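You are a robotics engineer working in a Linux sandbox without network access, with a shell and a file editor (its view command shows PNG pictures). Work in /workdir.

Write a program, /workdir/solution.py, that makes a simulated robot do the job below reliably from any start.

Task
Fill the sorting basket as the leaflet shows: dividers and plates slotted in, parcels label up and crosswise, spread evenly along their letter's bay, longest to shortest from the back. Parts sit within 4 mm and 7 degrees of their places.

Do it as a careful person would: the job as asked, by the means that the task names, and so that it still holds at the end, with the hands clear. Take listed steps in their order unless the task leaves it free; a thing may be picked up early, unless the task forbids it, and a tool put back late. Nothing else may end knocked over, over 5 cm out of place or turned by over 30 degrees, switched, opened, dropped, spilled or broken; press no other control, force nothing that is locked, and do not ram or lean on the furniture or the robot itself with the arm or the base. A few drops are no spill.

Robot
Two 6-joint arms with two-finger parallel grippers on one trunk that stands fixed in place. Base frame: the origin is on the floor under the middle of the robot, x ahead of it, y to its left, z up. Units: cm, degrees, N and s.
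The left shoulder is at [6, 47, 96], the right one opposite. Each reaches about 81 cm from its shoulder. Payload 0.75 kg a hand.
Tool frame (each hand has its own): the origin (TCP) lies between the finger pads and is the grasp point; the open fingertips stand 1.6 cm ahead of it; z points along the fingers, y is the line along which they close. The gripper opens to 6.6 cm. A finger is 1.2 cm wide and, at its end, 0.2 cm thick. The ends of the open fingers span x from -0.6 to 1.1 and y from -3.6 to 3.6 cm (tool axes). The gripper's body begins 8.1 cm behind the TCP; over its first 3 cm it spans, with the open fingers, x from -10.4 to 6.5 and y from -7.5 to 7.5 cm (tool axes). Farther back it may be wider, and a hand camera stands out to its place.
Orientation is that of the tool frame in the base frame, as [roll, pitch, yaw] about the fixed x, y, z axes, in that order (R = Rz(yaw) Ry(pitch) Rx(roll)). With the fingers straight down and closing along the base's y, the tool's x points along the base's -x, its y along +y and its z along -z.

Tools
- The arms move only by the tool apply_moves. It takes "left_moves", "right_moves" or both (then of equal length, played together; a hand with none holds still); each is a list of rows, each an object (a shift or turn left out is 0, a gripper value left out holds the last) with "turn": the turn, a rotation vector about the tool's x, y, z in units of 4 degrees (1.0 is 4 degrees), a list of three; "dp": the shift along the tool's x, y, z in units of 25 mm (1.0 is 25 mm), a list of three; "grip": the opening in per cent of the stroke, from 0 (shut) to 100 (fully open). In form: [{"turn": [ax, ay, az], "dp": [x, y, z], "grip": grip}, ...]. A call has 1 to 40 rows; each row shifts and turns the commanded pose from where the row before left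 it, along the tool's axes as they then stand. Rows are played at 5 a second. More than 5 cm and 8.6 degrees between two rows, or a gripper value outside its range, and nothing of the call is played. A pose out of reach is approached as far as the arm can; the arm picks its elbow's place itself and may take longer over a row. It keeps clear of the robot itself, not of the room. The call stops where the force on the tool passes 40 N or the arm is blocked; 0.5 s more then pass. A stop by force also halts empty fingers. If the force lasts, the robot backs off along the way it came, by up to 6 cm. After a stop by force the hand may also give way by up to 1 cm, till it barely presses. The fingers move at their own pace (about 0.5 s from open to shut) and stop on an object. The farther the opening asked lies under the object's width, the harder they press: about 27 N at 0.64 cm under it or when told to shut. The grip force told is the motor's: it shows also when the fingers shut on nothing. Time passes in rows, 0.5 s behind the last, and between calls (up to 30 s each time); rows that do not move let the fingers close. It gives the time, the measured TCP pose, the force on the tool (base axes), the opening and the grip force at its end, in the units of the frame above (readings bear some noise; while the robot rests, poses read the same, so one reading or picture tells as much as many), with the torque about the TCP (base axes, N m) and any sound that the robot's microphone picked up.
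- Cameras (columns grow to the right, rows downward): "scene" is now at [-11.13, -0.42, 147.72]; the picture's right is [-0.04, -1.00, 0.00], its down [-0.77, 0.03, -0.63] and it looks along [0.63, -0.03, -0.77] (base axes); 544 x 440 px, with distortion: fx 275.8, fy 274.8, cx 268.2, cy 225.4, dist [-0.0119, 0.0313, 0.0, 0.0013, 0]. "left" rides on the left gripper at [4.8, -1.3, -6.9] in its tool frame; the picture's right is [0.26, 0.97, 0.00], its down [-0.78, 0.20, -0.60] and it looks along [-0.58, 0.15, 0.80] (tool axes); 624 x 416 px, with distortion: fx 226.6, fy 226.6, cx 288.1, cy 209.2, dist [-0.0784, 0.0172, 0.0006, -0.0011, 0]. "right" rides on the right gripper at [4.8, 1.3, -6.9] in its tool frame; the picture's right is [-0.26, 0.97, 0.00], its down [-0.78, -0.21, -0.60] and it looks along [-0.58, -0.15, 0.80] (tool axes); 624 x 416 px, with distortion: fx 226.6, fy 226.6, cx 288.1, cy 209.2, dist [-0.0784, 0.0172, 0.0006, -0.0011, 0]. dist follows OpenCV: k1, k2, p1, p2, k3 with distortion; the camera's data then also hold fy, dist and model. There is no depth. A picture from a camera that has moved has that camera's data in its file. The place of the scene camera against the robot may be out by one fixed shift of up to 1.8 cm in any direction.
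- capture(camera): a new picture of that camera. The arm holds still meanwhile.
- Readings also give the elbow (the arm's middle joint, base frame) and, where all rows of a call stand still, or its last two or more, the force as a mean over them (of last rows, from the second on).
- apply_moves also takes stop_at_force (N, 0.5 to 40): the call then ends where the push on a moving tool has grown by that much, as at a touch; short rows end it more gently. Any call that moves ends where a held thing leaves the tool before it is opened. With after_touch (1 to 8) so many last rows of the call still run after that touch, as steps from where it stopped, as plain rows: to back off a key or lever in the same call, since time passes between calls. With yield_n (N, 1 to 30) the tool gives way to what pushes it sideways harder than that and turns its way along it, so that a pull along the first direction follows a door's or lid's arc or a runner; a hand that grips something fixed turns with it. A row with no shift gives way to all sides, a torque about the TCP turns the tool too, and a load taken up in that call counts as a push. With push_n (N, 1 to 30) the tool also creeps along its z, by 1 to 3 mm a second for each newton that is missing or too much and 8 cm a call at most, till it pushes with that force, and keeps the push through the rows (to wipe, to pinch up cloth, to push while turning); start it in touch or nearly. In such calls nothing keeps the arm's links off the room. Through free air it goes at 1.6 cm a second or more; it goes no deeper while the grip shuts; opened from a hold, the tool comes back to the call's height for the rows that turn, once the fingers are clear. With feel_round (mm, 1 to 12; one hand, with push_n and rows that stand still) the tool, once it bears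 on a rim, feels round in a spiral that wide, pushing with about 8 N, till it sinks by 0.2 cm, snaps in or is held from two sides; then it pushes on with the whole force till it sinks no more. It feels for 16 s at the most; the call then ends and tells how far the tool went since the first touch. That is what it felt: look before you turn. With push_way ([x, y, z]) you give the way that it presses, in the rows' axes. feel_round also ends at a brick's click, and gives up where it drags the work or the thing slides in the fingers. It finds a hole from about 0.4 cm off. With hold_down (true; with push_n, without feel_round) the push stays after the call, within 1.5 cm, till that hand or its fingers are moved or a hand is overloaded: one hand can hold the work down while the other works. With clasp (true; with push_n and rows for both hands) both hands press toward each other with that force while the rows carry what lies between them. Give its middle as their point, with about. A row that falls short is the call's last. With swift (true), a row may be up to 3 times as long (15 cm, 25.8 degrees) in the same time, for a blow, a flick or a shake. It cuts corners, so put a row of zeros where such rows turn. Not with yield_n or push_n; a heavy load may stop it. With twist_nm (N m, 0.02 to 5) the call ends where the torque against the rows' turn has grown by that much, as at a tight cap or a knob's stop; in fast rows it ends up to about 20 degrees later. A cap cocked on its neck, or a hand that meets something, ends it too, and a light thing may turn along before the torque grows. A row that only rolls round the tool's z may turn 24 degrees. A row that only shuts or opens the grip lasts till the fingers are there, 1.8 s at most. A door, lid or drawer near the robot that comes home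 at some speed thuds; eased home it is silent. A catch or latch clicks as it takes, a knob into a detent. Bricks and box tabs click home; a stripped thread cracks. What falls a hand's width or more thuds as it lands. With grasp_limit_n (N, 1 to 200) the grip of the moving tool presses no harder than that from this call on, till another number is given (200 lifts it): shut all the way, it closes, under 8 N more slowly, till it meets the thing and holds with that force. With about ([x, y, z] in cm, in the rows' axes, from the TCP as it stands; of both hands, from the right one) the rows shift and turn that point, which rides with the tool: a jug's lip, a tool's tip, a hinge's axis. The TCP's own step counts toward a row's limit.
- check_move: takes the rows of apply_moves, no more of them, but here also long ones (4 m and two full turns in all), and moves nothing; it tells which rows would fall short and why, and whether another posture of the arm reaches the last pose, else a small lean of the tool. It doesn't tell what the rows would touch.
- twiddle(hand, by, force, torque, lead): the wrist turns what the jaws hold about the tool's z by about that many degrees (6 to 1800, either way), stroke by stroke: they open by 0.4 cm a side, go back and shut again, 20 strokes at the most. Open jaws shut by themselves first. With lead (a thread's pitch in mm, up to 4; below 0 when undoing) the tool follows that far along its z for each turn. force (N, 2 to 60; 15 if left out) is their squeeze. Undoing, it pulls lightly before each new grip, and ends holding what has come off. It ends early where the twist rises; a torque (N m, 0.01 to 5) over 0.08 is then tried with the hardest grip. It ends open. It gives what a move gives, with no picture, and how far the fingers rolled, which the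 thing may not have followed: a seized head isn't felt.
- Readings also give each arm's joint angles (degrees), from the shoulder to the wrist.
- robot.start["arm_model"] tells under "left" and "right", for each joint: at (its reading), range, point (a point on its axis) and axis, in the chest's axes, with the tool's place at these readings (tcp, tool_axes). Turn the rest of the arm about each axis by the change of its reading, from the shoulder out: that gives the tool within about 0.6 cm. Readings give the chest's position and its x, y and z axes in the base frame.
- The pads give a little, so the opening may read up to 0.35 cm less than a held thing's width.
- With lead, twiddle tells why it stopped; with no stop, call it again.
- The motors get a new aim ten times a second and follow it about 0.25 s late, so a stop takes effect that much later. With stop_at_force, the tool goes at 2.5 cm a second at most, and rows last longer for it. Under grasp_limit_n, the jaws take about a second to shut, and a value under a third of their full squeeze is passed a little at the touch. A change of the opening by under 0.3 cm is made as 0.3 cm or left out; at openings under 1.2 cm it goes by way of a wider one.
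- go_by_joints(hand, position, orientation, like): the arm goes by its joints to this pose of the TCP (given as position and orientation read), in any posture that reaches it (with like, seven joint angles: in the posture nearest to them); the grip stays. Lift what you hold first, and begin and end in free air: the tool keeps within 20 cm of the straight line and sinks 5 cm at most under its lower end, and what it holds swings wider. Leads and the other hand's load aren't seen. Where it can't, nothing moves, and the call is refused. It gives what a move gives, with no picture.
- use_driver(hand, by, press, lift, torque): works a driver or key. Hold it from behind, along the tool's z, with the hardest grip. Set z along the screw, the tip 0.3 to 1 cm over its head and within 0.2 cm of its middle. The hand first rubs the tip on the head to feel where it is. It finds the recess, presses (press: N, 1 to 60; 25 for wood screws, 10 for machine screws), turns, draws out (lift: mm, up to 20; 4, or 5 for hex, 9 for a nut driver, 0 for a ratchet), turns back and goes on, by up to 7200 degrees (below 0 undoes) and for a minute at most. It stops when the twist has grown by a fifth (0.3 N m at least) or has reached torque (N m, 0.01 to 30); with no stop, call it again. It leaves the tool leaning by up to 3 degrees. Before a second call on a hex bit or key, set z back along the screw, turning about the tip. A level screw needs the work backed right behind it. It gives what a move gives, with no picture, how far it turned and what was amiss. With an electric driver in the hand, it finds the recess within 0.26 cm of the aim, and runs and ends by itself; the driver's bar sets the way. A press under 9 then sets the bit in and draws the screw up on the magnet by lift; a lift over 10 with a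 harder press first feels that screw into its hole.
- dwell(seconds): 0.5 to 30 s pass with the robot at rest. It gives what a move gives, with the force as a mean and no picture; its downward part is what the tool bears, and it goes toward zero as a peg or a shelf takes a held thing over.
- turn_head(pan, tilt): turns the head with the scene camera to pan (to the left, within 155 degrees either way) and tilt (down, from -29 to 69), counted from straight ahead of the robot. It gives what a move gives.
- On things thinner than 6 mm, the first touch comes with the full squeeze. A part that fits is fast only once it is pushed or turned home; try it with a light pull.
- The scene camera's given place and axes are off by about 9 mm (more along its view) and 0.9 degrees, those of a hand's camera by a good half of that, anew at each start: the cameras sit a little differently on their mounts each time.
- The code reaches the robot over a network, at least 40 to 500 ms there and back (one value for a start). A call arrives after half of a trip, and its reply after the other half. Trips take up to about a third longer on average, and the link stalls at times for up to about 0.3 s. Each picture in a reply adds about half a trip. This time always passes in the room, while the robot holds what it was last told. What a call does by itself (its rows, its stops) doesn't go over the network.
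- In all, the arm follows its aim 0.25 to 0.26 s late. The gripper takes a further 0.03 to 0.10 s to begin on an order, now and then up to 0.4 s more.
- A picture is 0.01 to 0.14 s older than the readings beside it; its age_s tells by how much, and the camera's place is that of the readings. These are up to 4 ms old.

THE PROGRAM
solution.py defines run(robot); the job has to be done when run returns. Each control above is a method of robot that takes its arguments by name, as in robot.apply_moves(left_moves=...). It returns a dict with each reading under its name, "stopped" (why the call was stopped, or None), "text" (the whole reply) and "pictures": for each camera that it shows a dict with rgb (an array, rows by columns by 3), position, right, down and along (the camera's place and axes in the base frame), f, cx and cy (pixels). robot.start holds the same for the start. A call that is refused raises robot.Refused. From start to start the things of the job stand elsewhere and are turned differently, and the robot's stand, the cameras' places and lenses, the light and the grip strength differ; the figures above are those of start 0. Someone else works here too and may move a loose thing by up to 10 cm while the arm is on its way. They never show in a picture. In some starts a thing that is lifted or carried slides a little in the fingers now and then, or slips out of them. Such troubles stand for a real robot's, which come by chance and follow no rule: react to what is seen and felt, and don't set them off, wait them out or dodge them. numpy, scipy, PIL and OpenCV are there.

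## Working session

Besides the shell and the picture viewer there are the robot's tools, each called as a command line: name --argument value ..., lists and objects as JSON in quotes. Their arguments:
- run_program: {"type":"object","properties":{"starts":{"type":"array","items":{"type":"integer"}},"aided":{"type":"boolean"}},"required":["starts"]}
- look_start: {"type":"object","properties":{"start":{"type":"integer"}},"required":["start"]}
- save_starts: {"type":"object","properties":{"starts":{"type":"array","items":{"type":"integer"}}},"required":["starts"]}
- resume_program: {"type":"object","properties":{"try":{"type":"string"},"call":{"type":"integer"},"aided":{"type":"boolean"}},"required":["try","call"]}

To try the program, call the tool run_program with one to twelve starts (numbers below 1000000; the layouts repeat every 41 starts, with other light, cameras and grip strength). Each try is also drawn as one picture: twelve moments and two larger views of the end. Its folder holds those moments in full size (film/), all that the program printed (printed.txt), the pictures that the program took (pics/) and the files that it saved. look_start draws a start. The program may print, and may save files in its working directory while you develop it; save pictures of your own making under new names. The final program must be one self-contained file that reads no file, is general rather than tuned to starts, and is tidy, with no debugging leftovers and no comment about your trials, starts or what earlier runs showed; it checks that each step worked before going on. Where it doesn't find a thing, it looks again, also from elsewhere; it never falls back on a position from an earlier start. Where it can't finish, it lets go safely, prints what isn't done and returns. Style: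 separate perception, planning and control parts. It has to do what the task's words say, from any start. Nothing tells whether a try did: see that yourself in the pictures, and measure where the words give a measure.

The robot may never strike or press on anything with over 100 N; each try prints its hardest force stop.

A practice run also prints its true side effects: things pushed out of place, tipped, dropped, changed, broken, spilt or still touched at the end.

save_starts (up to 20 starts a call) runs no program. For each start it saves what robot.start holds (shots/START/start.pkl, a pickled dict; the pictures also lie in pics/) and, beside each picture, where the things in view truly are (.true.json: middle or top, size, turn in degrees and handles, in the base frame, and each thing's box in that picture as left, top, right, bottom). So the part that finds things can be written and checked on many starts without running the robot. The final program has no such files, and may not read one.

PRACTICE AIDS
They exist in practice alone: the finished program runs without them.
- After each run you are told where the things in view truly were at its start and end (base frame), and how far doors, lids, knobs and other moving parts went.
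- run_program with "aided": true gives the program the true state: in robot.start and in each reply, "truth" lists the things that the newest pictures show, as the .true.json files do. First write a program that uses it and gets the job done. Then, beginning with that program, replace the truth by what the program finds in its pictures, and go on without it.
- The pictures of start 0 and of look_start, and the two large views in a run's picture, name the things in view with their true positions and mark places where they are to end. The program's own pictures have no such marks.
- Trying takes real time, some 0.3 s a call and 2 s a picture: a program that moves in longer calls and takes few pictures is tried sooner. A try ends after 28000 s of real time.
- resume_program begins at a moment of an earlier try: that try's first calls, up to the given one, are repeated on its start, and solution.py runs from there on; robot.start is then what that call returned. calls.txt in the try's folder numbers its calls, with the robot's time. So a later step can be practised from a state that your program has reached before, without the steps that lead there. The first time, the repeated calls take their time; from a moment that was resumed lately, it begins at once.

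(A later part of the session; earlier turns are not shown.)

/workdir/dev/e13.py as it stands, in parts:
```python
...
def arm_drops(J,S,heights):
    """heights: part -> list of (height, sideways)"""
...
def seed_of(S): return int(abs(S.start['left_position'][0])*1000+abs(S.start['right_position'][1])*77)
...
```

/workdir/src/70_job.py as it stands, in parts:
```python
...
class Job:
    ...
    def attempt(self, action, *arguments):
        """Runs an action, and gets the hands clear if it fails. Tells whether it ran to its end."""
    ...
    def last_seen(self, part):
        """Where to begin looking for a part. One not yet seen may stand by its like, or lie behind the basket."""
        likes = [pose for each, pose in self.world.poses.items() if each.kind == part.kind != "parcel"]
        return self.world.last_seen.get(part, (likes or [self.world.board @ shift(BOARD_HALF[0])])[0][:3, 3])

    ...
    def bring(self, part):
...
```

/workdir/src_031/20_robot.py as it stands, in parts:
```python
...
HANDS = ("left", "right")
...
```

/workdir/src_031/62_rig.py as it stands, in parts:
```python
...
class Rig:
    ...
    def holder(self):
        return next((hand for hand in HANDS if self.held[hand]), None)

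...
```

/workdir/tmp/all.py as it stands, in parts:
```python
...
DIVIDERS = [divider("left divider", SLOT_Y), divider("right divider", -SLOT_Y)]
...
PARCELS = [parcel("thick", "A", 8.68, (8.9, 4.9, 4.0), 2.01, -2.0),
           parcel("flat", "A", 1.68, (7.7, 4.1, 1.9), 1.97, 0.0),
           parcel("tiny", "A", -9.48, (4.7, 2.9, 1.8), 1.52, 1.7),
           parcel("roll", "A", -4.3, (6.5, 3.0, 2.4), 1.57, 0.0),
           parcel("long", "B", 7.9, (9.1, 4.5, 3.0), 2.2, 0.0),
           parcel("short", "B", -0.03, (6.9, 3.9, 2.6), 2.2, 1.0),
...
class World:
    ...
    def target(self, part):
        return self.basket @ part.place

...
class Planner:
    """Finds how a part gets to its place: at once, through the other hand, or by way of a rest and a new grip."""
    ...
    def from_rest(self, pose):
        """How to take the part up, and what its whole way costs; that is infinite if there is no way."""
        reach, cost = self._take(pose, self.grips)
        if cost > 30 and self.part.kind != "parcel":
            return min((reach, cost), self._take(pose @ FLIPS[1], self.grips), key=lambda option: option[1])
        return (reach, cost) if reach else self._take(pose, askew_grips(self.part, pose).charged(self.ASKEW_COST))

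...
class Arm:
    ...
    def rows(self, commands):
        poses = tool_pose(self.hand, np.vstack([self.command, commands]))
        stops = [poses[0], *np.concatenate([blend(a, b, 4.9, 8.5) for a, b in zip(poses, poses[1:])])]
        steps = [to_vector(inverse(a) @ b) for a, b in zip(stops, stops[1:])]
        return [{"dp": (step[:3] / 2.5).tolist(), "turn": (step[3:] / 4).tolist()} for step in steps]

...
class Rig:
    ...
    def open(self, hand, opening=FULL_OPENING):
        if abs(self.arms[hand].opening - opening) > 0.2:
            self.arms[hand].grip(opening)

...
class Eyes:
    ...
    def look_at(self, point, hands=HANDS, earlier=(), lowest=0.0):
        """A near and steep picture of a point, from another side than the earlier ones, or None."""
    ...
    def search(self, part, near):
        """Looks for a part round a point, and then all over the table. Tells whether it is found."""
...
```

```bash
cd /workdir && cp -r src src_037; cat src/20_robot.py; cat src/62_rig.py; sed -n '/^def arm_drops/,/^def seed_of/p' dev/e13.py > dev/drops.py; cat dev/drops.py > dev/e16.py; cat >> dev/e16.py <<'E'
def experiment(J,S):
    LIMIT[0]=3000;rng=np.random.default_rng(seed_of(S)+1)
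    any(J.attempt(J.prepare) for _ in range(3));w=J.world
    J.attempt(J.bring_basket_near,DIVIDERS)
    p=PARCELS[rng.integers(10)]
    for _ in range(3):
        if not J.rig.holder() and p in w.poses:
            reach,c=Planner(w,p,w.target(p)).from_rest(w.poses[p])
            if reach: w.poses[p]=reach.pose;J.attempt(J.handler.pick,p,reach)
    if J.rig.holder(): J.attempt(J.handler.lay_down,J.rig.holder());print('laid down',p.name,J.eyes.search(p,J.last_seen(p)))
    which=rng.integers(2)
    if which: J.bring(DIVIDERS[0])
    p=DIVIDERS[which];H=rng.uniform(5,13)
    arm_drops(J,S,{p:[(H,np.r_[rng.uniform(-3,0),rng.uniform(-1,3)+(H>10)*rng.uniform(0,8)])]})
    for _ in range(3):
        if p in w.poses: J.attempt(J.step,p)
    S.tag='fallen';near=w.last_seen[p];views=[]
    for dx in (0,-7,7):
        vs=[]
        for k in range(3):
            v=J.eyes.look_at(np.r_[near[0]+dx,near[1],79.],earlier=vs)
            if v: vs.append(v)
    J.attempt(J.rig.park,*HANDS)
E
dev/mk.sh e16
```

```text
# ======================================================================================================================
# Model of the robot
# ======================================================================================================================

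HANDS = ("left", "right")
SIDE = {"left": 1, "right": -1}
SHOULDER = {hand: np.array([6.0, 47.0 * SIDE[hand], 96.0]) for hand in HANDS}
ELBOW_OFFSET, UPPER_ARM, FOREARM, WRIST_TO_TCP = 5.96, 30.0, 30.0, 19.98
JOINT_LOW = np.array([-100.0, -95.0, 27.0, -130.0, 12.0, -170.0])
JOINT_HIGH = np.array([100.0, 66.0, 160.0, 130.0, 120.0, 170.0])
JOINT_LEVER = np.array([1.0, 1.0, 0.6, 0.35, 0.35, 0.15])  # cm that the hand moves for one degree, roughly
LINK_MASSES = ((0.8, 1.6, 21.0), (0.79, 0.0, 10.6), (0.32, 0.0, 25.2), (0.41, 0.0, 4.6), (0.7, -2.0, 9.5))  # kg, x, z
PLATFORM_FRONT, PLATFORM_TOP = 20.0, 84.0

FULL_OPENING, FINGERTIP = 6.6, 1.6
PAD = np.array([0.15, 0.0, 0.9])  # where the fingers press, in the tool frame
# Cross-sections of a finger: z, least x, greatest x, and how far its outside lies beyond half the opening.
FINGER = np.array([(-7.4, -2.6, 2.6, 3.1), (-5.0, -2.6, 2.6, 2.7), (-4.0, -2.3, 2.3, 2.55), (-3.0, -2.1, 2.0, 2.15),
                   (-2.0, -1.8, 1.9, 1.75), (-1.0, -1.3, 1.6, 1.35), (0.0, -0.75, 1.25, 0.85), (1.0, -0.5, 0.85, 0.4),
                   (1.6, -0.35, 0.7, 0.15)])
# The corners of a finger's front end as its camera sees them: x, how far beyond half the opening, z.
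FINGER_END = np.array([(0.8, 0.03, 1.6), (0.8, 0.18, 1.6), (-0.23, 0.03, 1.6),
                       (1.48, 0.45, -2.0), (1.48, 2.0, -2.0), (-1.58, 0.45, -2.0)])


def other(hand):
    return HANDS[1 - HANDS.index(hand)]


def read_tool(reply, hand):
    """The tool pose as the robot reads it."""
    rotation = Rotation.from_euler("xyz", reply[hand + "_orientation"], degrees=True)
    return make_pose(rotation.as_matrix(), reply[hand + "_position"])


def link_frames(hand, joints):
    """The frames of the six links, each with its origin on its joint."""
    q, sign = np.moveaxis(np.asarray(joints, float), -1, 0), -SIDE[hand]
    steps = (shift(*SHOULDER[hand]) @ turn("z", sign * q[0]), turn("y", q[1]),
             shift(ELBOW_OFFSET, 0, UPPER_ARM) @ turn("y", q[2]), shift(z=FOREARM) @ turn("z", sign * q[3]),
             turn("y", q[4]), turn("z", sign * q[5]))
    return list(itertools.accumulate(steps, np.matmul))


def tool_pose(hand, joints):
    return link_frames(hand, joints)[-1] @ shift(z=WRIST_TO_TCP)


def solve_joints(hand, tool, excess=0.001):
    """The joint angles for a tool pose, with the elbow up; not a number where it is out of reach by the excess."""
    wrist = tool[..., :3, 3] - WRIST_TO_TCP * tool[..., :3, 2] - SHOULDER[hand]
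    upper, bend = np.hypot(ELBOW_OFFSET, UPPER_ARM), np.arctan2(ELBOW_OFFSET, UPPER_ARM)
    cosine = ((wrist ** 2).sum(axis=-1) - upper ** 2 - FOREARM ** 2) / (2 * upper * FOREARM)
    elbow = np.arccos(np.where(abs(cosine) < 1 + excess, np.clip(cosine, -1, 1), np.nan))
    waist = np.arctan2(wrist[..., 1], wrist[..., 0])
    shoulder = (np.arctan2(np.hypot(wrist[..., 0], wrist[..., 1]), wrist[..., 2]) - bend
                - np.arctan2(FOREARM * np.sin(elbow), upper + FOREARM * np.cos(elbow)))
    rest = inverse(turn("z", np.degrees(waist)) @ turn("y", np.degrees(shoulder + elbow + bend))) @ tool
    sign = -SIDE[hand]
    return np.degrees(np.stack([sign * waist, shoulder, elbow + bend,
                                sign * np.arctan2(rest[..., 1, 2], rest[..., 0, 2]),
                                np.arccos(np.clip(rest[..., 2, 2], -1, 1)),
                                sign * np.arctan2(rest[..., 2, 1], -rest[..., 2, 0])], axis=-1))


class ArmModel:
    """How an arm truly stands for what it reads, given the errors of its joints, base, gripper and camera mount."""

    DOUBT = np.array([[2.0] * 6, [0.3] * 5 + [0.01], [0.15] * 3 + [0.5] * 3, [0.5, 0.5, 1.0] + [0.5] * 3])

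    def __init__(self, hand, told_mount, errors=np.zeros((4, 6))):
        self.hand, self.told_mount, self.errors = hand, told_mount, errors
        self.base = shift(*SHOULDER[hand]) @ from_vector(errors[1]) @ shift(*-SHOULDER[hand])
        self.gripper, self.mount = from_vector(errors[2]), told_mount @ from_vector(errors[3])

    def tool(self, reading):
        return self.base @ tool_pose(self.hand, reading + self.errors[0]) @ self.gripper

    def joints(self, reading):
        """The joint angles at which a faultless arm has its tool where this one has."""
        return reading + wrap(solve_joints(self.hand, self.tool(reading), np.inf) - reading)

    def reading(self, joints):
        tool = inverse(self.base) @ tool_pose(self.hand, joints) @ inverse(self.gripper)
        return joints + wrap(solve_joints(self.hand, tool, np.inf) - self.errors[0] - joints)


def joint_room(joints):
    """The degrees left to the nearest end of a joint's working range, far below zero for a pose out of reach."""
    return np.nan_to_num(np.minimum(joints - JOINT_LOW, JOINT_HIGH - joints).min(axis=-1), nan=-99.0)


def gravity_moments(hand, joints):
    """The moment of the arm's weight about each joint, in kg cm."""
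    frames, sign = link_frames(hand, joints), -SIDE[hand]
    moments = np.zeros(np.shape(joints))
    for link, (mass, x, z) in enumerate(LINK_MASSES, start=1):
        centre = (frames[link] @ [x, 0, z, 1])[..., :3]
        for joint in range(link + 1):
            axis = frames[joint][..., :3, 1] if joint in (1, 2, 4) else sign * frames[joint][..., :3, 2]
            moments[..., joint] += mass * (np.cross(centre - frames[joint][..., :3, 3], [0, 0, -1]) * axis).sum(-1)
    return moments


def body_boxes(hand):
    """Boxes round the gripper's rail, camera, camera stalk, motor, rear housing and wrist, in the tool frame."""
    near, far = sorted((-0.3 * SIDE[hand], -2.7 * SIDE[hand]))
    return np.array([[(-2.1, -7.7, -9.8), (2.1, 7.7, -7.4)], [(4.2, near, -9.3), (6.4, far, -7.2)],
                     [(1.0, near, -11.0), (5.5, far, -8.6)], [(-6.0, -2.3, -13.7), (1.5, 2.3, -9.0)],
                     [(-11.5, -2.3, -13.7), (-6.0, 2.3, -9.7)], [(-2.8, -2.8, -23.0), (2.8, 2.8, -13.7)]])


def finger_section(z):
    return [np.interp(z, FINGER[:, 0], FINGER[:, k]) for k in (1, 2, 3)]


def finger_points(opening):
    """Points on the edges of both fingers, for one opening or for many."""
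    z = np.r_[np.arange(-7.4, 0, 0.8), np.arange(0, FINGERTIP + 0.1, 0.4)]
    low, high, outside = finger_section(z)
    edges = ((low, 0 * z), (high, 0 * z), (low, outside), (high, outside), ((low + high) / 2, outside))
    points = np.vstack([np.column_stack([x, y, z]) for x, y in edges])
    points = points + np.multiply.outer(opening, [[0, 0.5, 0]])
    return np.concatenate([points, points * [1, -1, 1]], axis=-2)


BODY_POINTS = {hand: np.vstack([box_edges(low, high, 0.8 if high[2] > -13 else 2.0) for low, high in body_boxes(hand)])
               for hand in HANDS}


def gripper_points(hand, opening):
    fingers = finger_points(opening)
    body = np.broadcast_to(BODY_POINTS[hand], fingers.shape[:-2] + BODY_POINTS[hand].shape)
    return np.concatenate([fingers, body], axis=-2)


def gripper_distance(hand, points, narrowest, widest):
    """The distance of points in the tool frame from a gripper whose fingers move between two openings."""
    x, y, z = np.moveaxis(points, -1, 0)
    low, high, outside = finger_section(z)
    beyond = np.stack([np.maximum(low - x, x - high), np.maximum(narrowest / 2 - abs(y), abs(y) - widest / 2 - outside),
                       np.maximum(FINGER[0, 0] - z, z - FINGERTIP)])
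    distance = 0.93 * np.linalg.norm(np.maximum(beyond, 0), axis=0)
    for box in body_boxes(hand):
        distance = np.minimum(distance, box_distance(points, *box))
    return distance


# ======================================================================================================================
# Control: both arms in the known world
# ======================================================================================================================

@dataclass
class Held:
    part: Part
    grip: np.ndarray  # the tool's pose in the part's frame
    width: float
    origin: np.ndarray  # the pose from which the part was taken

    def __post_init__(self):
        self.first_grip = self.grip

    def fits(self, opening):
        """Whether the fingers stand as far apart as they do on the part, be it squared up or askew."""
        thickness = self.part.size[np.argmax(abs(self.grip[:3, 1]))]
        return max(thickness - 0.45, 0.1) < opening < self.width + 0.25

    @property
    def pivots(self):
        """Whether this is a plate that is held by its edges, so that its slot can swing it upright."""
        return self.part.kind == "plate" and self.width > 1

    @property
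    def final_grip(self):
        """The grip once the part is in place: a slot swings a plate back a little between the fingers."""
        give = 10.0 if self.pivots else 3.0 if self.part.kind == "plate" else 0.0
        swing = to_vector(inverse(self.grip) @ self.first_grip)[4]
        return self.grip @ shift(*PAD) @ turn("y", np.clip(swing, -give, give)) @ shift(*-PAD)


class Rig:
    """Takes the hands where they are wanted, one at a time, with the other arm out of the way."""

    PARKING = {hand: solve_joints(hand, shift(31, 46 * SIDE[hand], 108) @ turn("y", 180)) for hand in HANDS}

    def __init__(self, robot):
        self.robot = robot
        self.calibration = Calibration(robot.start)
        self.arms = {hand: Arm(robot, hand, self.calibration) for hand in HANDS}
        self.held = dict.fromkeys(HANDS)
        self.world = None

    def holder(self):
        return next((hand for hand in HANDS if self.held[hand]), None)

    def points(self, hand):
        """Points on the gripper and on what it holds, in the tool frame."""
        points, held = gripper_points(hand, self.arms[hand].opening), self.held[hand]
        return np.vstack([points, held_points(held.part, held.grip)]) if held else points

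    def obstacles(self, hand):
        obstacles, rival = Obstacles(self.world), other(hand)
        arm, held = self.arms[rival], self.held[rival]
        if not self.parked(rival):
            to_tool = inverse(arm.tool)
            obstacles.airborne.append(lambda p: gripper_distance(rival, apply(to_tool, p), arm.opening, arm.opening))
            if held:
                half = held.part.size / 2
                obstacles.airborne.append(lambda p: box_distance(apply(held.grip @ to_tool, p), -half, half))
        return obstacles

    def parked(self, hand):
        return travel(self.arms[hand].joints, self.PARKING[hand]) < 9

    def speed(self, hand):
        return 3.0 if self.held[hand] else 4.5

    def route(self, hand, joints):
        arm = self.arms[hand]
        arm.follow(plan_route(self.obstacles(hand), hand, arm.joints, joints, self.points(hand)), self.speed(hand))

    def park(self, *hands):
        for hand in sorted(hands, key=lambda hand: -self.arms[hand].tool[2, 3]):
            if not self.parked(hand):
                self.route(hand, self.PARKING[hand])

    def go(self, hand, tool):
        self.park(other(hand))
        self.route(hand, solve_joints(hand, tool))

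    def open(self, hand, opening=FULL_OPENING):
        if abs(self.arms[hand].opening - opening) > 0.2:
            self.arms[hand].grip(opening)

    def viewpoints(self, hand, target, distances, lowest=0.0):
        obstacles = self.obstacles(hand) if self.held[other(hand)] else Obstacles(self.world)
        return find_viewpoints(obstacles, hand, self.arms[hand].model.mount, np.asarray(target, float), distances,
                               self.points(hand), lowest)

    def go_to_view(self, hand, viewpoints, costs):
        """Goes to the cheapest viewpoint to which the arm has a route. Tells whether there is one."""
        arm = self.arms[hand]
        for best in np.argsort(costs + 0.02 * travel(viewpoints.joints, arm.joints))[:min(np.isfinite(costs).sum(), 4)]:
            if not self.held[other(hand)]:
                self.park(other(hand))
            try:
                route = plan_route(self.obstacles(hand), hand, arm.joints, viewpoints.joints[best], self.points(hand))
            except Trouble:
                continue
            arm.follow(route, self.speed(hand))
            return True
        return False
```

run_program --starts '[0,3,5,9,12,15]' --aided true

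```text
start 0: the program ran to its end; ended at 839 s after 354 calls; force stops 0; side effects: none; picture: runs/038_start0/film.png
truly, at the start (base frame, cm): basket divider middle [55.0, -35.0, 79.7], turned -90.0 degrees; basket divider middle [55.0, -40.2, 79.7], turned -90.0 degrees; blue letter plate middle [60.0, -26.5, 78.5], turned -90.0 degrees; green letter plate middle [69.0, -26.5, 78.5], turned -90.0 degrees; yellow letter plate middle [64.5, -26.5, 78.5], turned -90.0 degrees; thick parcel middle [62.4, 43.0, 77.8], turned 108.0 degrees; flat parcel middle [50.5, -27.0, 76.7], turned -98.0 degrees; roll parcel middle [41.5, 27.5, 77.0], turned -78.0 degrees; tiny parcel middle [66.4, 29.2, 76.7], turned -94.0 degrees; long parcel middle [41.5, 38.5, 77.3], turned -95.0 degrees; short parcel middle [59.2, 27.8, 77.1], turned -86.0 degrees; slim parcel middle [52.4, 36.7, 76.8], turned -155.0 degrees; wide parcel middle [41.5, -27.0, 77.1], turned -83.0 degrees; square parcel middle [50.3, 28.5, 77.4], turned -94.0 degrees; stubby parcel middle [70.7, 39.5, 77.2], turned 0.0 degrees; sorting basket middle [56.2, 1.0, 82.2], turned -90.0 degrees
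truly, at the end (base frame, cm): basket divider middle [55.0, -35.0, 79.7], turned -90.0 degrees; basket divider middle [55.0, -40.2, 79.7], turned -90.0 degrees; blue letter plate middle [60.0, -26.5, 78.5], turned -90.0 degrees; green letter plate middle [69.0, -26.5, 78.5], turned -90.0 degrees; yellow letter plate middle [64.5, -26.5, 78.5], turned -90.0 degrees; thick parcel middle [62.4, 43.0, 77.8], turned 108.0 degrees; flat parcel middle [50.5, -27.0, 76.7], turned -98.0 degrees; roll parcel middle [41.5, 27.5, 77.0], turned -78.0 degrees; tiny parcel middle [66.4, 29.2, 76.7], turned -94.0 degrees; long parcel middle [50.7, -0.8, 77.7], turned -90.0 degrees; short parcel middle [59.2, 27.8, 77.1], turned -86.0 degrees; slim parcel middle [52.4, 36.7, 76.8], turned -155.0 degrees; wide parcel middle [41.5, -27.0, 77.1], turned -83.0 degrees; square parcel middle [50.3, 28.5, 77.4], turned -94.0 degrees; stubby parcel middle [70.7, 39.5, 77.2], turned 0.0 degrees; sorting basket middle [43.6, -0.9, 82.2], turned -90.0 degrees
truly, parts that move: right drawer of the table slides from 0 (shut) to 310 (open) mm: 0 at the start, 0 to 0 on the way, 0 at the end; left drawer of the table slides from 0 (shut) to 310 (open) mm: 0 at the start, 0 to 0 on the way, 0 at the end
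trouble: zero-size array to reduction operation maximum which has no identity
laid down long parcel False

start 3: the program ran to its end; ended at 866 s after 340 calls; force stops 0; side effects: none; picture: runs/038_start3/film.png
truly, at the start (base frame, cm): basket divider middle [55.0, -35.0, 79.7], turned -90.0 degrees; basket divider middle [55.0, -40.2, 79.7], turned -90.0 degrees; blue letter plate middle [60.0, -26.5, 78.5], turned -90.0 degrees; green letter plate middle [69.0, -26.5, 78.5], turned -90.0 degrees; yellow letter plate middle [64.5, -26.5, 78.5], turned -90.0 degrees; thick parcel middle [59.4, 39.4, 77.8], turned -18.0 degrees; flat parcel middle [50.5, -27.0, 76.7], turned -98.0 degrees; roll parcel middle [41.5, 27.5, 77.0], turned -78.0 degrees; tiny parcel middle [68.0, 27.0, 76.7], turned -100.0 degrees; long parcel middle [41.5, 38.5, 77.3], turned -95.0 degrees; short parcel middle [60.8, 28.1, 77.1], turned -72.0 degrees; slim parcel middle [50.2, 39.5, 76.8], turned -104.0 degrees; wide parcel middle [41.5, -27.0, 77.1], turned -83.0 degrees; square parcel middle [50.3, 28.5, 77.4], turned -94.0 degrees; stubby parcel middle [68.2, 39.0, 77.2], turned -75.0 degrees
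truly, at the end (base frame, cm): basket divider middle [55.0, -35.0, 79.7], turned -90.0 degrees; basket divider middle [55.0, -40.2, 79.7], turned -90.0 degrees; blue letter plate middle [60.0, -26.5, 78.5], turned -90.0 degrees; yellow letter plate middle [64.5, -26.5, 78.5], turned -90.0 degrees; thick parcel middle [59.4, 39.4, 77.8], turned -18.0 degrees; flat parcel middle [50.5, -27.0, 76.7], turned -98.0 degrees; roll parcel middle [41.5, 27.5, 77.0], turned -78.0 degrees; tiny parcel middle [68.0, 27.0, 76.7], turned -100.0 degrees; long parcel middle [51.7, -0.6, 77.7], turned -88.0 degrees; short parcel middle [60.8, 28.1, 77.1], turned -72.0 degrees; slim parcel middle [50.2, 39.5, 76.8], turned -104.0 degrees; wide parcel middle [41.5, -27.0, 77.1], turned -83.0 degrees; square parcel middle [50.3, 28.5, 77.4], turned -94.0 degrees; stubby parcel middle [68.2, 39.0, 77.2], turned -75.0 degrees; sorting basket middle [43.4, -0.8, 82.2], turned -90.0 degrees; parcel kit board middle [55.0, 1.0, 76.9], turned -90.0 degrees
truly, parts that move: right drawer of the table slides from 0 (shut) to 310 (open) mm: 0 at the start, 0 to 0 on the way, 0 at the end; left drawer of the table slides from 0 (shut) to 310 (open) mm: 0 at the start, 0 to 0 on the way, 0 at the end
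trouble: zero-size array to reduction operation maximum which has no identity
laid down long parcel False

start 5: the program ran to its end; ended at 1668 s after 970 calls; force stops 1, the hardest at 44 N; side effects: none; picture: runs/038_start5/film.png
truly, at the start (base frame, cm): basket divider middle [50.0, -40.0, 79.7], turned -90.0 degrees; basket divider middle [50.0, -45.2, 79.7], turned -90.0 degrees; blue letter plate middle [55.0, -31.5, 78.5], turned -90.0 degrees; green letter plate middle [64.0, -31.5, 78.5], turned -90.0 degrees; yellow letter plate middle [59.5, -31.5, 78.5], turned -90.0 degrees; thick parcel middle [52.8, 36.2, 77.8], turned 81.0 degrees; flat parcel middle [45.5, -32.0, 76.7], turned -98.0 degrees; roll parcel middle [37.3, 23.7, 77.0], turned -130.0 degrees; tiny parcel middle [63.0, 22.0, 76.7], turned -100.0 degrees; long parcel middle [36.5, 33.5, 77.3], turned -95.0 degrees; short parcel middle [54.2, 22.8, 77.1], turned -86.0 degrees; slim parcel middle [43.4, 33.9, 76.8], turned 16.0 degrees; wide parcel middle [36.5, -32.0, 77.1], turned -83.0 degrees; square parcel middle [45.3, 23.5, 77.4], turned -94.0 degrees; stubby parcel middle [63.9, 31.1, 77.2], turned -145.0 degrees; sorting basket middle [51.2, -4.0, 82.2], turned -90.0 degrees
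truly, at the end (base frame, cm): basket divider middle [41.1, 3.3, 80.1], turned -90.0 degrees; basket divider middle [47.0, -45.3, 77.6], turned -175.0 degrees; blue letter plate middle [55.0, -31.6, 78.5], turned -90.0 degrees; green letter plate middle [64.0, -31.6, 78.5], turned -90.0 degrees; yellow letter plate middle [59.5, -31.6, 78.5], turned -90.0 degrees; thick parcel middle [49.9, 8.2, 78.2], turned -91.0 degrees; flat parcel middle [45.5, -32.1, 76.7], turned -98.0 degrees; roll parcel middle [37.3, 23.6, 77.0], turned -130.0 degrees; tiny parcel middle [63.0, 21.9, 76.7], turned -100.0 degrees; long parcel middle [36.5, 33.4, 77.3], turned -95.0 degrees; short parcel middle [54.2, 22.7, 77.1], turned -86.0 degrees; slim parcel middle [43.4, 33.8, 76.8], turned 16.0 degrees; wide parcel middle [36.5, -32.1, 77.1], turned -83.0 degrees; square parcel middle [45.3, 23.4, 77.4], turned -94.0 degrees; stubby parcel middle [63.9, 31.0, 77.2], turned -145.0 degrees
truly, parts that move: right drawer of the table slides from 0 (shut) to 310 (open) mm: 0 at the start, 0 to 0 on the way, 0 at the end; left drawer of the table slides from 0 (shut) to 310 (open) mm: 0 at the start, 0 to 0 on the way, 0 at the end
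trouble: zero-size array to reduction operation maximum which has no identity
laid down thick parcel False
trouble: a move was stopped: stopped in row 7 (left hand): the force on the tool passed its limit at 44 N (the readings are from after the stop); the commanded pose is now the measured one
trouble: the left divider has turned in the fingers
trouble: the left divider does not go in
trouble: the left divider does not go in
trouble: the left divider does not go in
trouble: the left divider has turned in the fingers
trouble: dropped on purpose

start 9: the program ran to its end; ended at 965 s after 377 calls; force stops 0; side effects: none; picture: runs/038_start9/film.png
truly, at the start (base frame, cm): basket divider middle [50.0, -30.0, 79.7], turned -90.0 degrees; basket divider middle [50.0, -35.2, 79.7], turned -90.0 degrees; blue letter plate middle [55.0, -21.5, 78.5], turned -90.0 degrees; green letter plate middle [64.0, -21.5, 78.5], turned -90.0 degrees; yellow letter plate middle [59.5, -21.5, 78.5], turned -90.0 degrees; thick parcel middle [54.0, 43.5, 77.8], turned -84.0 degrees; flat parcel middle [45.5, -22.0, 76.7], turned -98.0 degrees; roll parcel middle [36.5, 32.5, 77.0], turned -78.0 degrees; tiny parcel middle [59.7, 34.6, 76.7], turned 94.0 degrees; long parcel middle [36.5, 43.5, 77.3], turned -95.0 degrees; short parcel middle [54.2, 32.8, 77.1], turned -86.0 degrees; slim parcel middle [44.8, 47.9, 76.8], turned 42.0 degrees; wide parcel middle [36.5, -22.0, 77.1], turned -83.0 degrees; square parcel middle [45.3, 33.5, 77.4], turned -94.0 degrees; stubby parcel middle [66.1, 32.7, 77.2], turned 89.0 degrees; sorting basket middle [51.2, 6.0, 82.2], turned -90.0 degrees
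truly, at the end (base frame, cm): basket divider middle [48.7, -26.9, 79.7], turned -90.0 degrees; basket divider middle [50.0, -35.2, 79.7], turned -90.0 degrees; blue letter plate middle [55.0, -21.5, 78.5], turned -90.0 degrees; green letter plate middle [64.0, -21.5, 78.5], turned -90.0 degrees; yellow letter plate middle [59.5, -21.5, 78.5], turned -90.0 degrees; thick parcel middle [61.2, 43.4, 77.8], turned -84.0 degrees; flat parcel middle [45.5, -22.0, 76.7], turned -98.0 degrees; roll parcel middle [36.5, 32.5, 77.0], turned -78.0 degrees; tiny parcel middle [30.8, 14.5, 77.1], turned -95.0 degrees; long parcel middle [36.5, 43.5, 77.3], turned -95.0 degrees; short parcel middle [54.2, 32.8, 77.1], turned -86.0 degrees; slim parcel middle [44.8, 47.9, 76.8], turned 42.0 degrees; wide parcel middle [36.5, -22.0, 77.1], turned -83.0 degrees; square parcel middle [45.3, 33.5, 77.4], turned -94.0 degrees; stubby parcel middle [66.1, 32.7, 77.2], turned 89.0 degrees
truly, parts that move: right drawer of the table slides from 0 (shut) to 310 (open) mm: 0 at the start, 0 to 0 on the way, 0 at the end; left drawer of the table slides from 0 (shut) to 310 (open) mm: 0 at the start, 0 to 0 on the way, 0 at the end
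trouble: zero-size array to reduction operation maximum which has no identity
laid down tiny parcel False
trouble: dropped on purpose

start 12: the program ran to its end; ended at 782 s after 282 calls; force stops 0; side effects: none; picture: runs/038_start12/film.png
truly, at the start (base frame, cm): basket divider middle [40.0, -45.0, 79.7], turned -90.0 degrees; basket divider middle [40.0, -50.2, 79.7], turned -90.0 degrees; blue letter plate middle [45.0, -36.5, 78.5], turned -90.0 degrees; green letter plate middle [54.0, -36.5, 78.5], turned -90.0 degrees; yellow letter plate middle [49.5, -36.5, 78.5], turned -90.0 degrees; thick parcel middle [44.0, 28.5, 77.8], turned -84.0 degrees; flat parcel middle [35.5, -37.0, 76.7], turned -98.0 degrees; roll parcel middle [34.3, 24.7, 77.0], turned -177.0 degrees; tiny parcel middle [53.0, 17.0, 76.7], turned -100.0 degrees; long parcel middle [26.5, 28.5, 77.3], turned -95.0 degrees; short parcel middle [44.2, 17.8, 77.1], turned -86.0 degrees; slim parcel middle [35.0, 31.2, 76.8], turned 53.0 degrees; wide parcel middle [26.5, -37.0, 77.1], turned -83.0 degrees; square parcel middle [35.3, 18.5, 77.4], turned -94.0 degrees; stubby parcel middle [55.4, 25.9, 77.2], turned -164.0 degrees; sorting basket middle [41.2, -9.0, 82.2], turned -90.0 degrees
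truly, at the end (base frame, cm): basket divider middle [40.0, -45.0, 79.7], turned -90.0 degrees; basket divider middle [40.0, -50.2, 79.7], turned -90.0 degrees; blue letter plate middle [45.0, -36.5, 78.5], turned -90.0 degrees; green letter plate middle [54.0, -36.5, 78.5], turned -90.0 degrees; yellow letter plate middle [49.5, -36.5, 78.5], turned -90.0 degrees; thick parcel middle [44.0, 28.5, 77.8], turned -84.0 degrees; flat parcel middle [35.5, -37.0, 76.7], turned -98.0 degrees; roll parcel middle [34.3, 24.7, 77.0], turned -177.0 degrees; tiny parcel middle [53.0, 17.0, 76.7], turned -100.0 degrees; long parcel middle [48.7, -9.1, 77.7], turned -91.0 degrees; short parcel middle [44.2, 17.8, 77.1], turned -86.0 degrees; slim parcel middle [35.0, 31.2, 76.8], turned 53.0 degrees; wide parcel middle [26.5, -37.0, 77.1], turned -83.0 degrees; square parcel middle [35.3, 18.5, 77.4], turned -94.0 degrees; stubby parcel middle [55.4, 25.9, 77.2], turned -164.0 degrees; sorting basket middle [41.2, -9.0, 82.2], turned -90.0 degrees
trouble: zero-size array to reduction operation maximum which has no identity
laid down long parcel False

start 15: the program ran to its end; ended at 851 s after 380 calls; force stops 0; side effects: none; picture: runs/038_start15/film.png
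truly, at the start (base frame, cm): basket divider middle [50.0, -50.0, 79.7], turned -90.0 degrees; basket divider middle [50.0, -55.2, 79.7], turned -90.0 degrees; blue letter plate middle [55.0, -41.5, 78.5], turned -90.0 degrees; green letter plate middle [64.0, -41.5, 78.5], turned -90.0 degrees; yellow letter plate middle [59.5, -41.5, 78.5], turned -90.0 degrees; thick parcel middle [54.0, 23.5, 77.8], turned -84.0 degrees; flat parcel middle [45.5, -42.0, 76.7], turned -98.0 degrees; roll parcel middle [36.5, 12.5, 77.0], turned -78.0 degrees; tiny parcel middle [63.0, 12.0, 76.7], turned -100.0 degrees; long parcel middle [36.5, 23.5, 77.3], turned -95.0 degrees; short parcel middle [54.2, 12.8, 77.1], turned -86.0 degrees; slim parcel middle [44.7, 21.5, 76.8], turned -81.0 degrees; wide parcel middle [36.5, -42.0, 77.1], turned -83.0 degrees; square parcel middle [45.3, 13.5, 77.4], turned -94.0 degrees; stubby parcel middle [63.2, 24.0, 77.2], turned -75.0 degrees
truly, at the end (base frame, cm): basket divider middle [40.4, -6.4, 80.1], turned -90.0 degrees; basket divider middle [49.8, -55.4, 80.7], turned -92.0 degrees; blue letter plate middle [55.0, -41.5, 78.5], turned -90.0 degrees; green letter plate middle [64.0, -41.5, 78.5], turned -90.0 degrees; yellow letter plate middle [59.5, -41.5, 78.5], turned -90.0 degrees; thick parcel middle [54.0, 23.5, 77.8], turned -84.0 degrees; flat parcel middle [45.5, -42.0, 76.7], turned -98.0 degrees; roll parcel middle [36.5, 12.5, 77.0], turned -78.0 degrees; tiny parcel middle [63.0, 12.0, 76.7], turned -100.0 degrees; long parcel middle [36.5, 23.5, 77.3], turned -95.0 degrees; short parcel middle [40.1, -11.9, 77.5], turned -88.0 degrees; slim parcel middle [44.7, 21.5, 76.8], turned -81.0 degrees; wide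 parcel middle [36.5, -42.0, 77.1], turned -83.0 degrees; square parcel middle [45.3, 13.5, 77.4], turned -94.0 degrees; stubby parcel middle [63.2, 24.0, 77.2], turned -75.0 degrees; sorting basket middle [40.2, -12.0, 82.2], turned -90.0 degrees
truly, parts that move: right drawer of the table slides from 0 (shut) to 310 (open) mm: 0 at the start, 0 to 0 on the way, 0 at the end; left drawer of the table slides from 0 (shut) to 310 (open) mm: 0 at the start, 0 to 0 on the way, 0 at the end
trouble: zero-size array to reduction operation maximum which has no identity
laid down short parcel False
trouble: dropped on purpose
```

```bash
cd /workdir; grep -v "^    sinks\|basket \[" runs/038_start5/log.txt | cut -c1-170 | sed -n '1,75p'
```

```text
home [51.14 -3.81] -0.08048042681975678 t=86 real 52 call 33 v14
survey t=130 real 207 call 58 v26 missing [] leaflet 17.0
slide to [-11.14   0.83] t=130 real 207 call 58 v26
    both [ 0.04 -0.07 -0.12] at [-7.16  0.65 -0.86] lead [[-1.3, 0.2, -0.7], [-0.6, -0.0, 0.0]] [1.4, 1.38]
    both [ 0.04  0.03 -0.05] at [-9.94  0.85 -0.16] lead [[-1.2, 0.2, -0.6], [-0.6, -0.1, 0.1]] [1.4, 1.4]
    both [-0.02 -0.02  0.05] at [-10.92   0.72  -0.34] lead [[-1.2, 0.2, -0.6], [-0.4, -0.2, 0.0]] [1.4, 1.4]
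  RELOCATE t=194 real 253 call 86 v34
 pick left axis y pad [0. 0. 0.] lean 0 tip 0 at [52.69 36.41 77.8 ]
  v42 confirm moved 0.10 0 truth-est [ 0.12 -0.13  0.01] yaw 1 tilt 0 (est tilt 0)
 LAY DOWN t=256 real 291 call 113 v43
  EXC Traceback (most recent call last):
  File "solution.py", line 3099, in wrapped
    try: action(*a)
         ~~~~~~^^^^
  File "solution.py", line 3032, in g
    r=f(self,*a,**k)
  File "solution.py", line 2752, in lay_down
    best = np.argmax(rooms - joint_cost(solve_joints(hand, tools[:, None])))
                             ~~~~~~~~~~^^^^^^^^^^^^^^^^^^^^^^^^^^^^^^^^^^^^
  File "solution.py", line 1628, in joint_cost
    smooth = np.nan_to_num(abs(np.diff(joints, axis=-2)).max(axis=(-1, -2))) < 60
                           ~~~~~~~~~~~~~~~~~~~~~~~~~~~~~~~~~^^^^^^^^^^^^^^^
    return umr_maximum(a, axis, None, out, keepdims, initial, where)
ValueError: zero-size array to reduction operation maximum which has no identity

  TROUBLE t=256 real 292 call 113 v43 NoneType: None

  RELOCATE t=257 real 292 call 114 v43
    basket unseen [-10.95   0.77] -0.31
  SEARCH thick parcel [52.68 36.51 77.79] t=274 real 307 call 120 v46
  SEARCHED False False t=730 real 727 call 306 v136
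left divider t=730 real 727 call 306 v136
 put left axis y pad [0.09 0.   0.04] lean 0 tip 19 at [48.98  8.05 78.2 ]
  v136 grip moved 1.09 1 truth-est [-0.1  -0.03 -0.03] yaw 0 tilt 19 (est tilt 19)
 put left axis y pad [-0.4   0.01  1.01] lean 0 tip 13 at [48.94  8.02 78.2 ]
  v137 grip moved 0.01 0 truth-est [-0.04 -0.03 -0.09] yaw -1 tilt 13 (est tilt 13)
  v138 grip moved 0.04 0 truth-est [-0.06 -0.12 -0.06] yaw -0 tilt 13 (est tilt 13)
  v139 RESULT thick parcel +0 [0.01 0.12 0.   0.77] truth-est [ 0.   -0.02 -0.  ] yaw 1 tilt 0 (est tilt 0)
 pick right axis y pad [0.  0.  1.9] lean 20 tip 0 at [ 49.98 -39.69  79.7 ]
  v140 confirm moved 0.19 0 truth-est [-0.09  0.07 -0.  ] yaw 0 tilt 0 (est tilt 0)
 put right axis y pad [0.01 0.   1.92] lean 20 tip 0 at [40.21  2.48 80.1 ]
  v141 grip unseen truth-est [-0.07 -0.09 -0.63] yaw -0 tilt 1 (est tilt 1)
  tilt 0
  v142 grip unseen truth-est [-0.08 -0.07 -0.61] yaw -1 tilt 1 (est tilt 1)
  peck failed [ 0.43  0.56  2.53  1.13 -0.35 -0.11]
  v143 grip unseen truth-est [-0.07 -0.   -0.5 ] yaw -1 tilt 2 (est tilt 3)
  peck failed [ 0.46  0.61  2.5   0.95 -0.44 -0.06]
  v144 grip unseen truth-est [-0.07 -0.09 -0.55] yaw 0 tilt 2 (est tilt 2)
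  peck failed [ 0.14  0.5   1.41  0.85 -0.07  0.05]
  v145 grip unseen truth-est [-0.07 -0.03 -0.57] yaw -0 tilt 2 (est tilt 2)
  peck failed [ 0.19  0.73  1.76  0.96 -0.07  0.04]
  v146 grip unseen truth-est [-0.07 -0.09 -0.59] yaw -0 tilt 3 (est tilt 3)
  seated [ 0.22  1.11  0.84  1.9  -0.94  0.23] right
  v149 RESULT left divider +2 None 
  SEARCH left divider [40.15  2.12 80.1 ] t=856 real 841 call 398 v150
  v152 RESULT left divider +3 None 
  SEARCHED [38.05  3.48 80.1   0.   -0.01 -0.1 ] truth-est [ 2.3  -0.08  0.  ] yaw 0 tilt 0 (est tilt 0) t=878 real 856 call 410 v156
 pick left axis y pad [-2.   0.   1.9] lean 0 tip 0 at [38.05  3.48 80.1 ]
  v156 confirm moved 0.06 0 truth-est [ 2.25 -0.05  0.  ] yaw 0 tilt 0 (est tilt 0)
 put left axis y pad [-1.91  0.    1.9 ] lean 0 tip 0 at [40.18  2.1  80.1 ]
  v157 grip unseen truth-est [ 2.2  -0.09 -0.11] yaw -0 tilt 1 (est tilt 1)
  tilt 0
  v158 grip unseen truth-est [ 2.18 -0.07 -0.1 ] yaw -0 tilt 1 (est tilt 1)
  STOP 440 stopped in row 7 (left hand): the force on the tool passed its limit at 44 N (the readings are from after the stop); the commanded pose is now the measured one
  EXC Trouble('a move was stopped: stopped in row 7 (left hand): the force on the tool passed its limit at 44 N (the readings are from after the stop); the commanded pose
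  TROUBLE t=919 real 892 call 440 v159 NoneType: None

  RELOCATE t=922 real 896 call 442 v159
 put left axis y pad [-1.91  0.    1.9 ] lean 0 tip 0 at [41.22  2.42 80.1 ]
  v161 grip unseen truth-est [ 2.12 -0.12  0.01] yaw 0 tilt 1 (est tilt 0)
  tilt 0
  v162 grip unseen truth-est [ 2.06 -0.15  0.03] yaw -1 tilt 1 (est tilt 0)
  v163 grip unseen truth-est [ 2.27 -0.08  1.34] yaw 0 tilt 15 (est tilt 1)
  EXC Trouble('the left divider has turned in the fingers')
```

```bash
cd /workdir && cat > tmp/dg.py <<'E'
import glob,re,numpy as np
n=0
for f in sorted(glob.glob('runs/0*_start*/log.txt')):
    cur=None;first=False;rows={}
    for l in open(f):
        m=re.match(r'(\w+ (?:divider|parcel)|plate \w) t=',l)
        if m: cur=m.group(1)
        if l.startswith('review'): cur=None
        if cur and 'divider' in cur:
            r=rows.setdefault(cur,dict(e=None,pecks=0,exc=0,hand=''))
            if l.startswith(' put'): r['hand']+=l.split()[1][0]+l.split('lean')[1].split()[0]+' '
            if l.startswith(' pass'): r['hand']+='pass '
            m=re.search(r'grip unseen truth-est \[(.*?)\] yaw (\S+) tilt (\d+) \(est tilt (\d+)',l)
            if m and r['e'] is None: r['e']=np.array(m.group(1).split(),float),m.group(2),int(m.group(3))-int(m.group(4))
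            r['pecks']+='peck failed' in l;r['exc']+='EXC' in l
    for k,r in rows.items():
        n+=1
        if r['e'] and (abs(r['e'][0]).max()>.3 or abs(r['e'][2])>1 or r['pecks']>1 or r['exc']): print(f[5:-8],k,r)
print(n)
E
python3 tmp/dg.py; grep -n -A14 "^ put right axis y pad \[0.01" runs/038_start5/log.txt | cut -c1-170
```

```text
016_start0 left divider {'e': (array([  0.87, -11.44, -12.65]), '0', -1), 'pecks': 3, 'exc': 1, 'hand': 'r30 '}
017_start4 left divider {'e': (array([-0.5 ,  0.15,  0.07]), '1', 0), 'pecks': 0, 'exc': 0, 'hand': 'r30 '}
018_start10 right divider {'e': (array([  1.14,  11.04, -12.77]), '0', 0), 'pecks': 0, 'exc': 0, 'hand': 'r11 '}
019_start10 right divider {'e': (array([  0.25,  10.81, -13.28]), '-0', -1), 'pecks': 10, 'exc': 1, 'hand': 'r10 r10 '}
023_start4 right divider {'e': (array([1.33, 0.03, 0.05]), '0', 0), 'pecks': 0, 'exc': 0, 'hand': 'r0 '}
024_start9 left divider {'e': (array([ 0.17, -0.27, -0.37]), '1', 0), 'pecks': 0, 'exc': 0, 'hand': 'pass l11 '}
025_start11 right divider {'e': (array([ 0.06, -0.02, -0.69]), '-0', 1), 'pecks': 0, 'exc': 0, 'hand': 'r0 '}
025_start21 right divider {'e': (array([-0.1 , -0.06, -1.3 ]), '0', 0), 'pecks': 0, 'exc': 0, 'hand': 'r1 '}
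030_start127 right divider {'e': (array([-0.44, -0.04, -0.01]), '-0', 0), 'pecks': 0, 'exc': 0, 'hand': 'r10 '}
030_start133 right divider {'e': (array([-0.47, -0.12,  0.03]), '0', 0), 'pecks': 0, 'exc': 0, 'hand': 'r10 '}
030_start72 left divider {'e': (array([0.15, 0.31, 0.01]), '0', 1), 'pecks': 0, 'exc': 0, 'hand': 'r20 '}
032_start64 left divider {'e': (array([-0.23,  0.14, -0.54]), '0', 2), 'pecks': 0, 'exc': 0, 'hand': 'r20 '}
032_start64 right divider {'e': (array([-0.02, -0.06, -0.58]), '0', 0), 'pecks': 1, 'exc': 0, 'hand': 'r0 '}
032_start69 left divider {'e': (array([ 0.07, -0.06, -0.28]), '-0', 3), 'pecks': 0, 'exc': 0, 'hand': 'r20 '}
037_start73 left divider {'e': (array([-0.08, -0.03, -0.27]), '0', 2), 'pecks': 0, 'exc': 0, 'hand': 'r30 '}
037_start73 right divider {'e': (array([-0.11,  0.03, -1.25]), '0', 1), 'pecks': 0, 'exc': 0, 'hand': 'r0 '}
038_start15 left divider {'e': (array([ 0.25, -0.01, -0.05]), '-0', 0), 'pecks': 0, 'exc': 1, 'hand': 'l30 r0 '}
038_start5 left divider {'e': (array([-0.07, -0.09, -0.63]), '-0', 0), 'pecks': 8, 'exc': 7, 'hand': 'l0 l0 r20 l0 l0 l0 l0 l0 l0 l0 '}
142
44: put right axis y pad [0.01 0.   1.92] lean 20 tip 0 at [40.21  2.48 80.1 ]
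45-  v141 grip unseen truth-est [-0.07 -0.09 -0.63] yaw -0 tilt 1 (est tilt 1)
46-  tilt 0
47-  v142 grip unseen truth-est [-0.08 -0.07 -0.61] yaw -1 tilt 1 (est tilt 1)
48-    sinks 1 False [0.47 0.57 1.49] F [2.  4.7 7.5] w 0.3
49-  peck failed [ 0.43  0.56  2.53  1.13 -0.35 -0.11]
50-  v143 grip unseen truth-est [-0.07 -0.   -0.5 ] yaw -1 tilt 2 (est tilt 3)
51-    sinks 1 False [0.14 0.66 0.6 ] F [ 1.4  5.1 -0.5] w 0.3
52-  peck failed [ 0.46  0.61  2.5   0.95 -0.44 -0.06]
53-  v144 grip unseen truth-est [-0.07 -0.09 -0.55] yaw 0 tilt 2 (est tilt 2)
54-    sinks 1 False [0.21 0.5  0.57] F [ 0.6  1.5 -1.6] w 0.3
55-  peck failed [ 0.14  0.5   1.41  0.85 -0.07  0.05]
56-  v145 grip unseen truth-est [-0.07 -0.03 -0.57] yaw -0 tilt 2 (est tilt 2)
57-    basket [-0.06 -0.29  0.15] [-11.02   0.54] -0.07
58-    sinks 1 False [0.25 0.67 0.52] F [ 2.2  5.  -0.2] w 0.3
```

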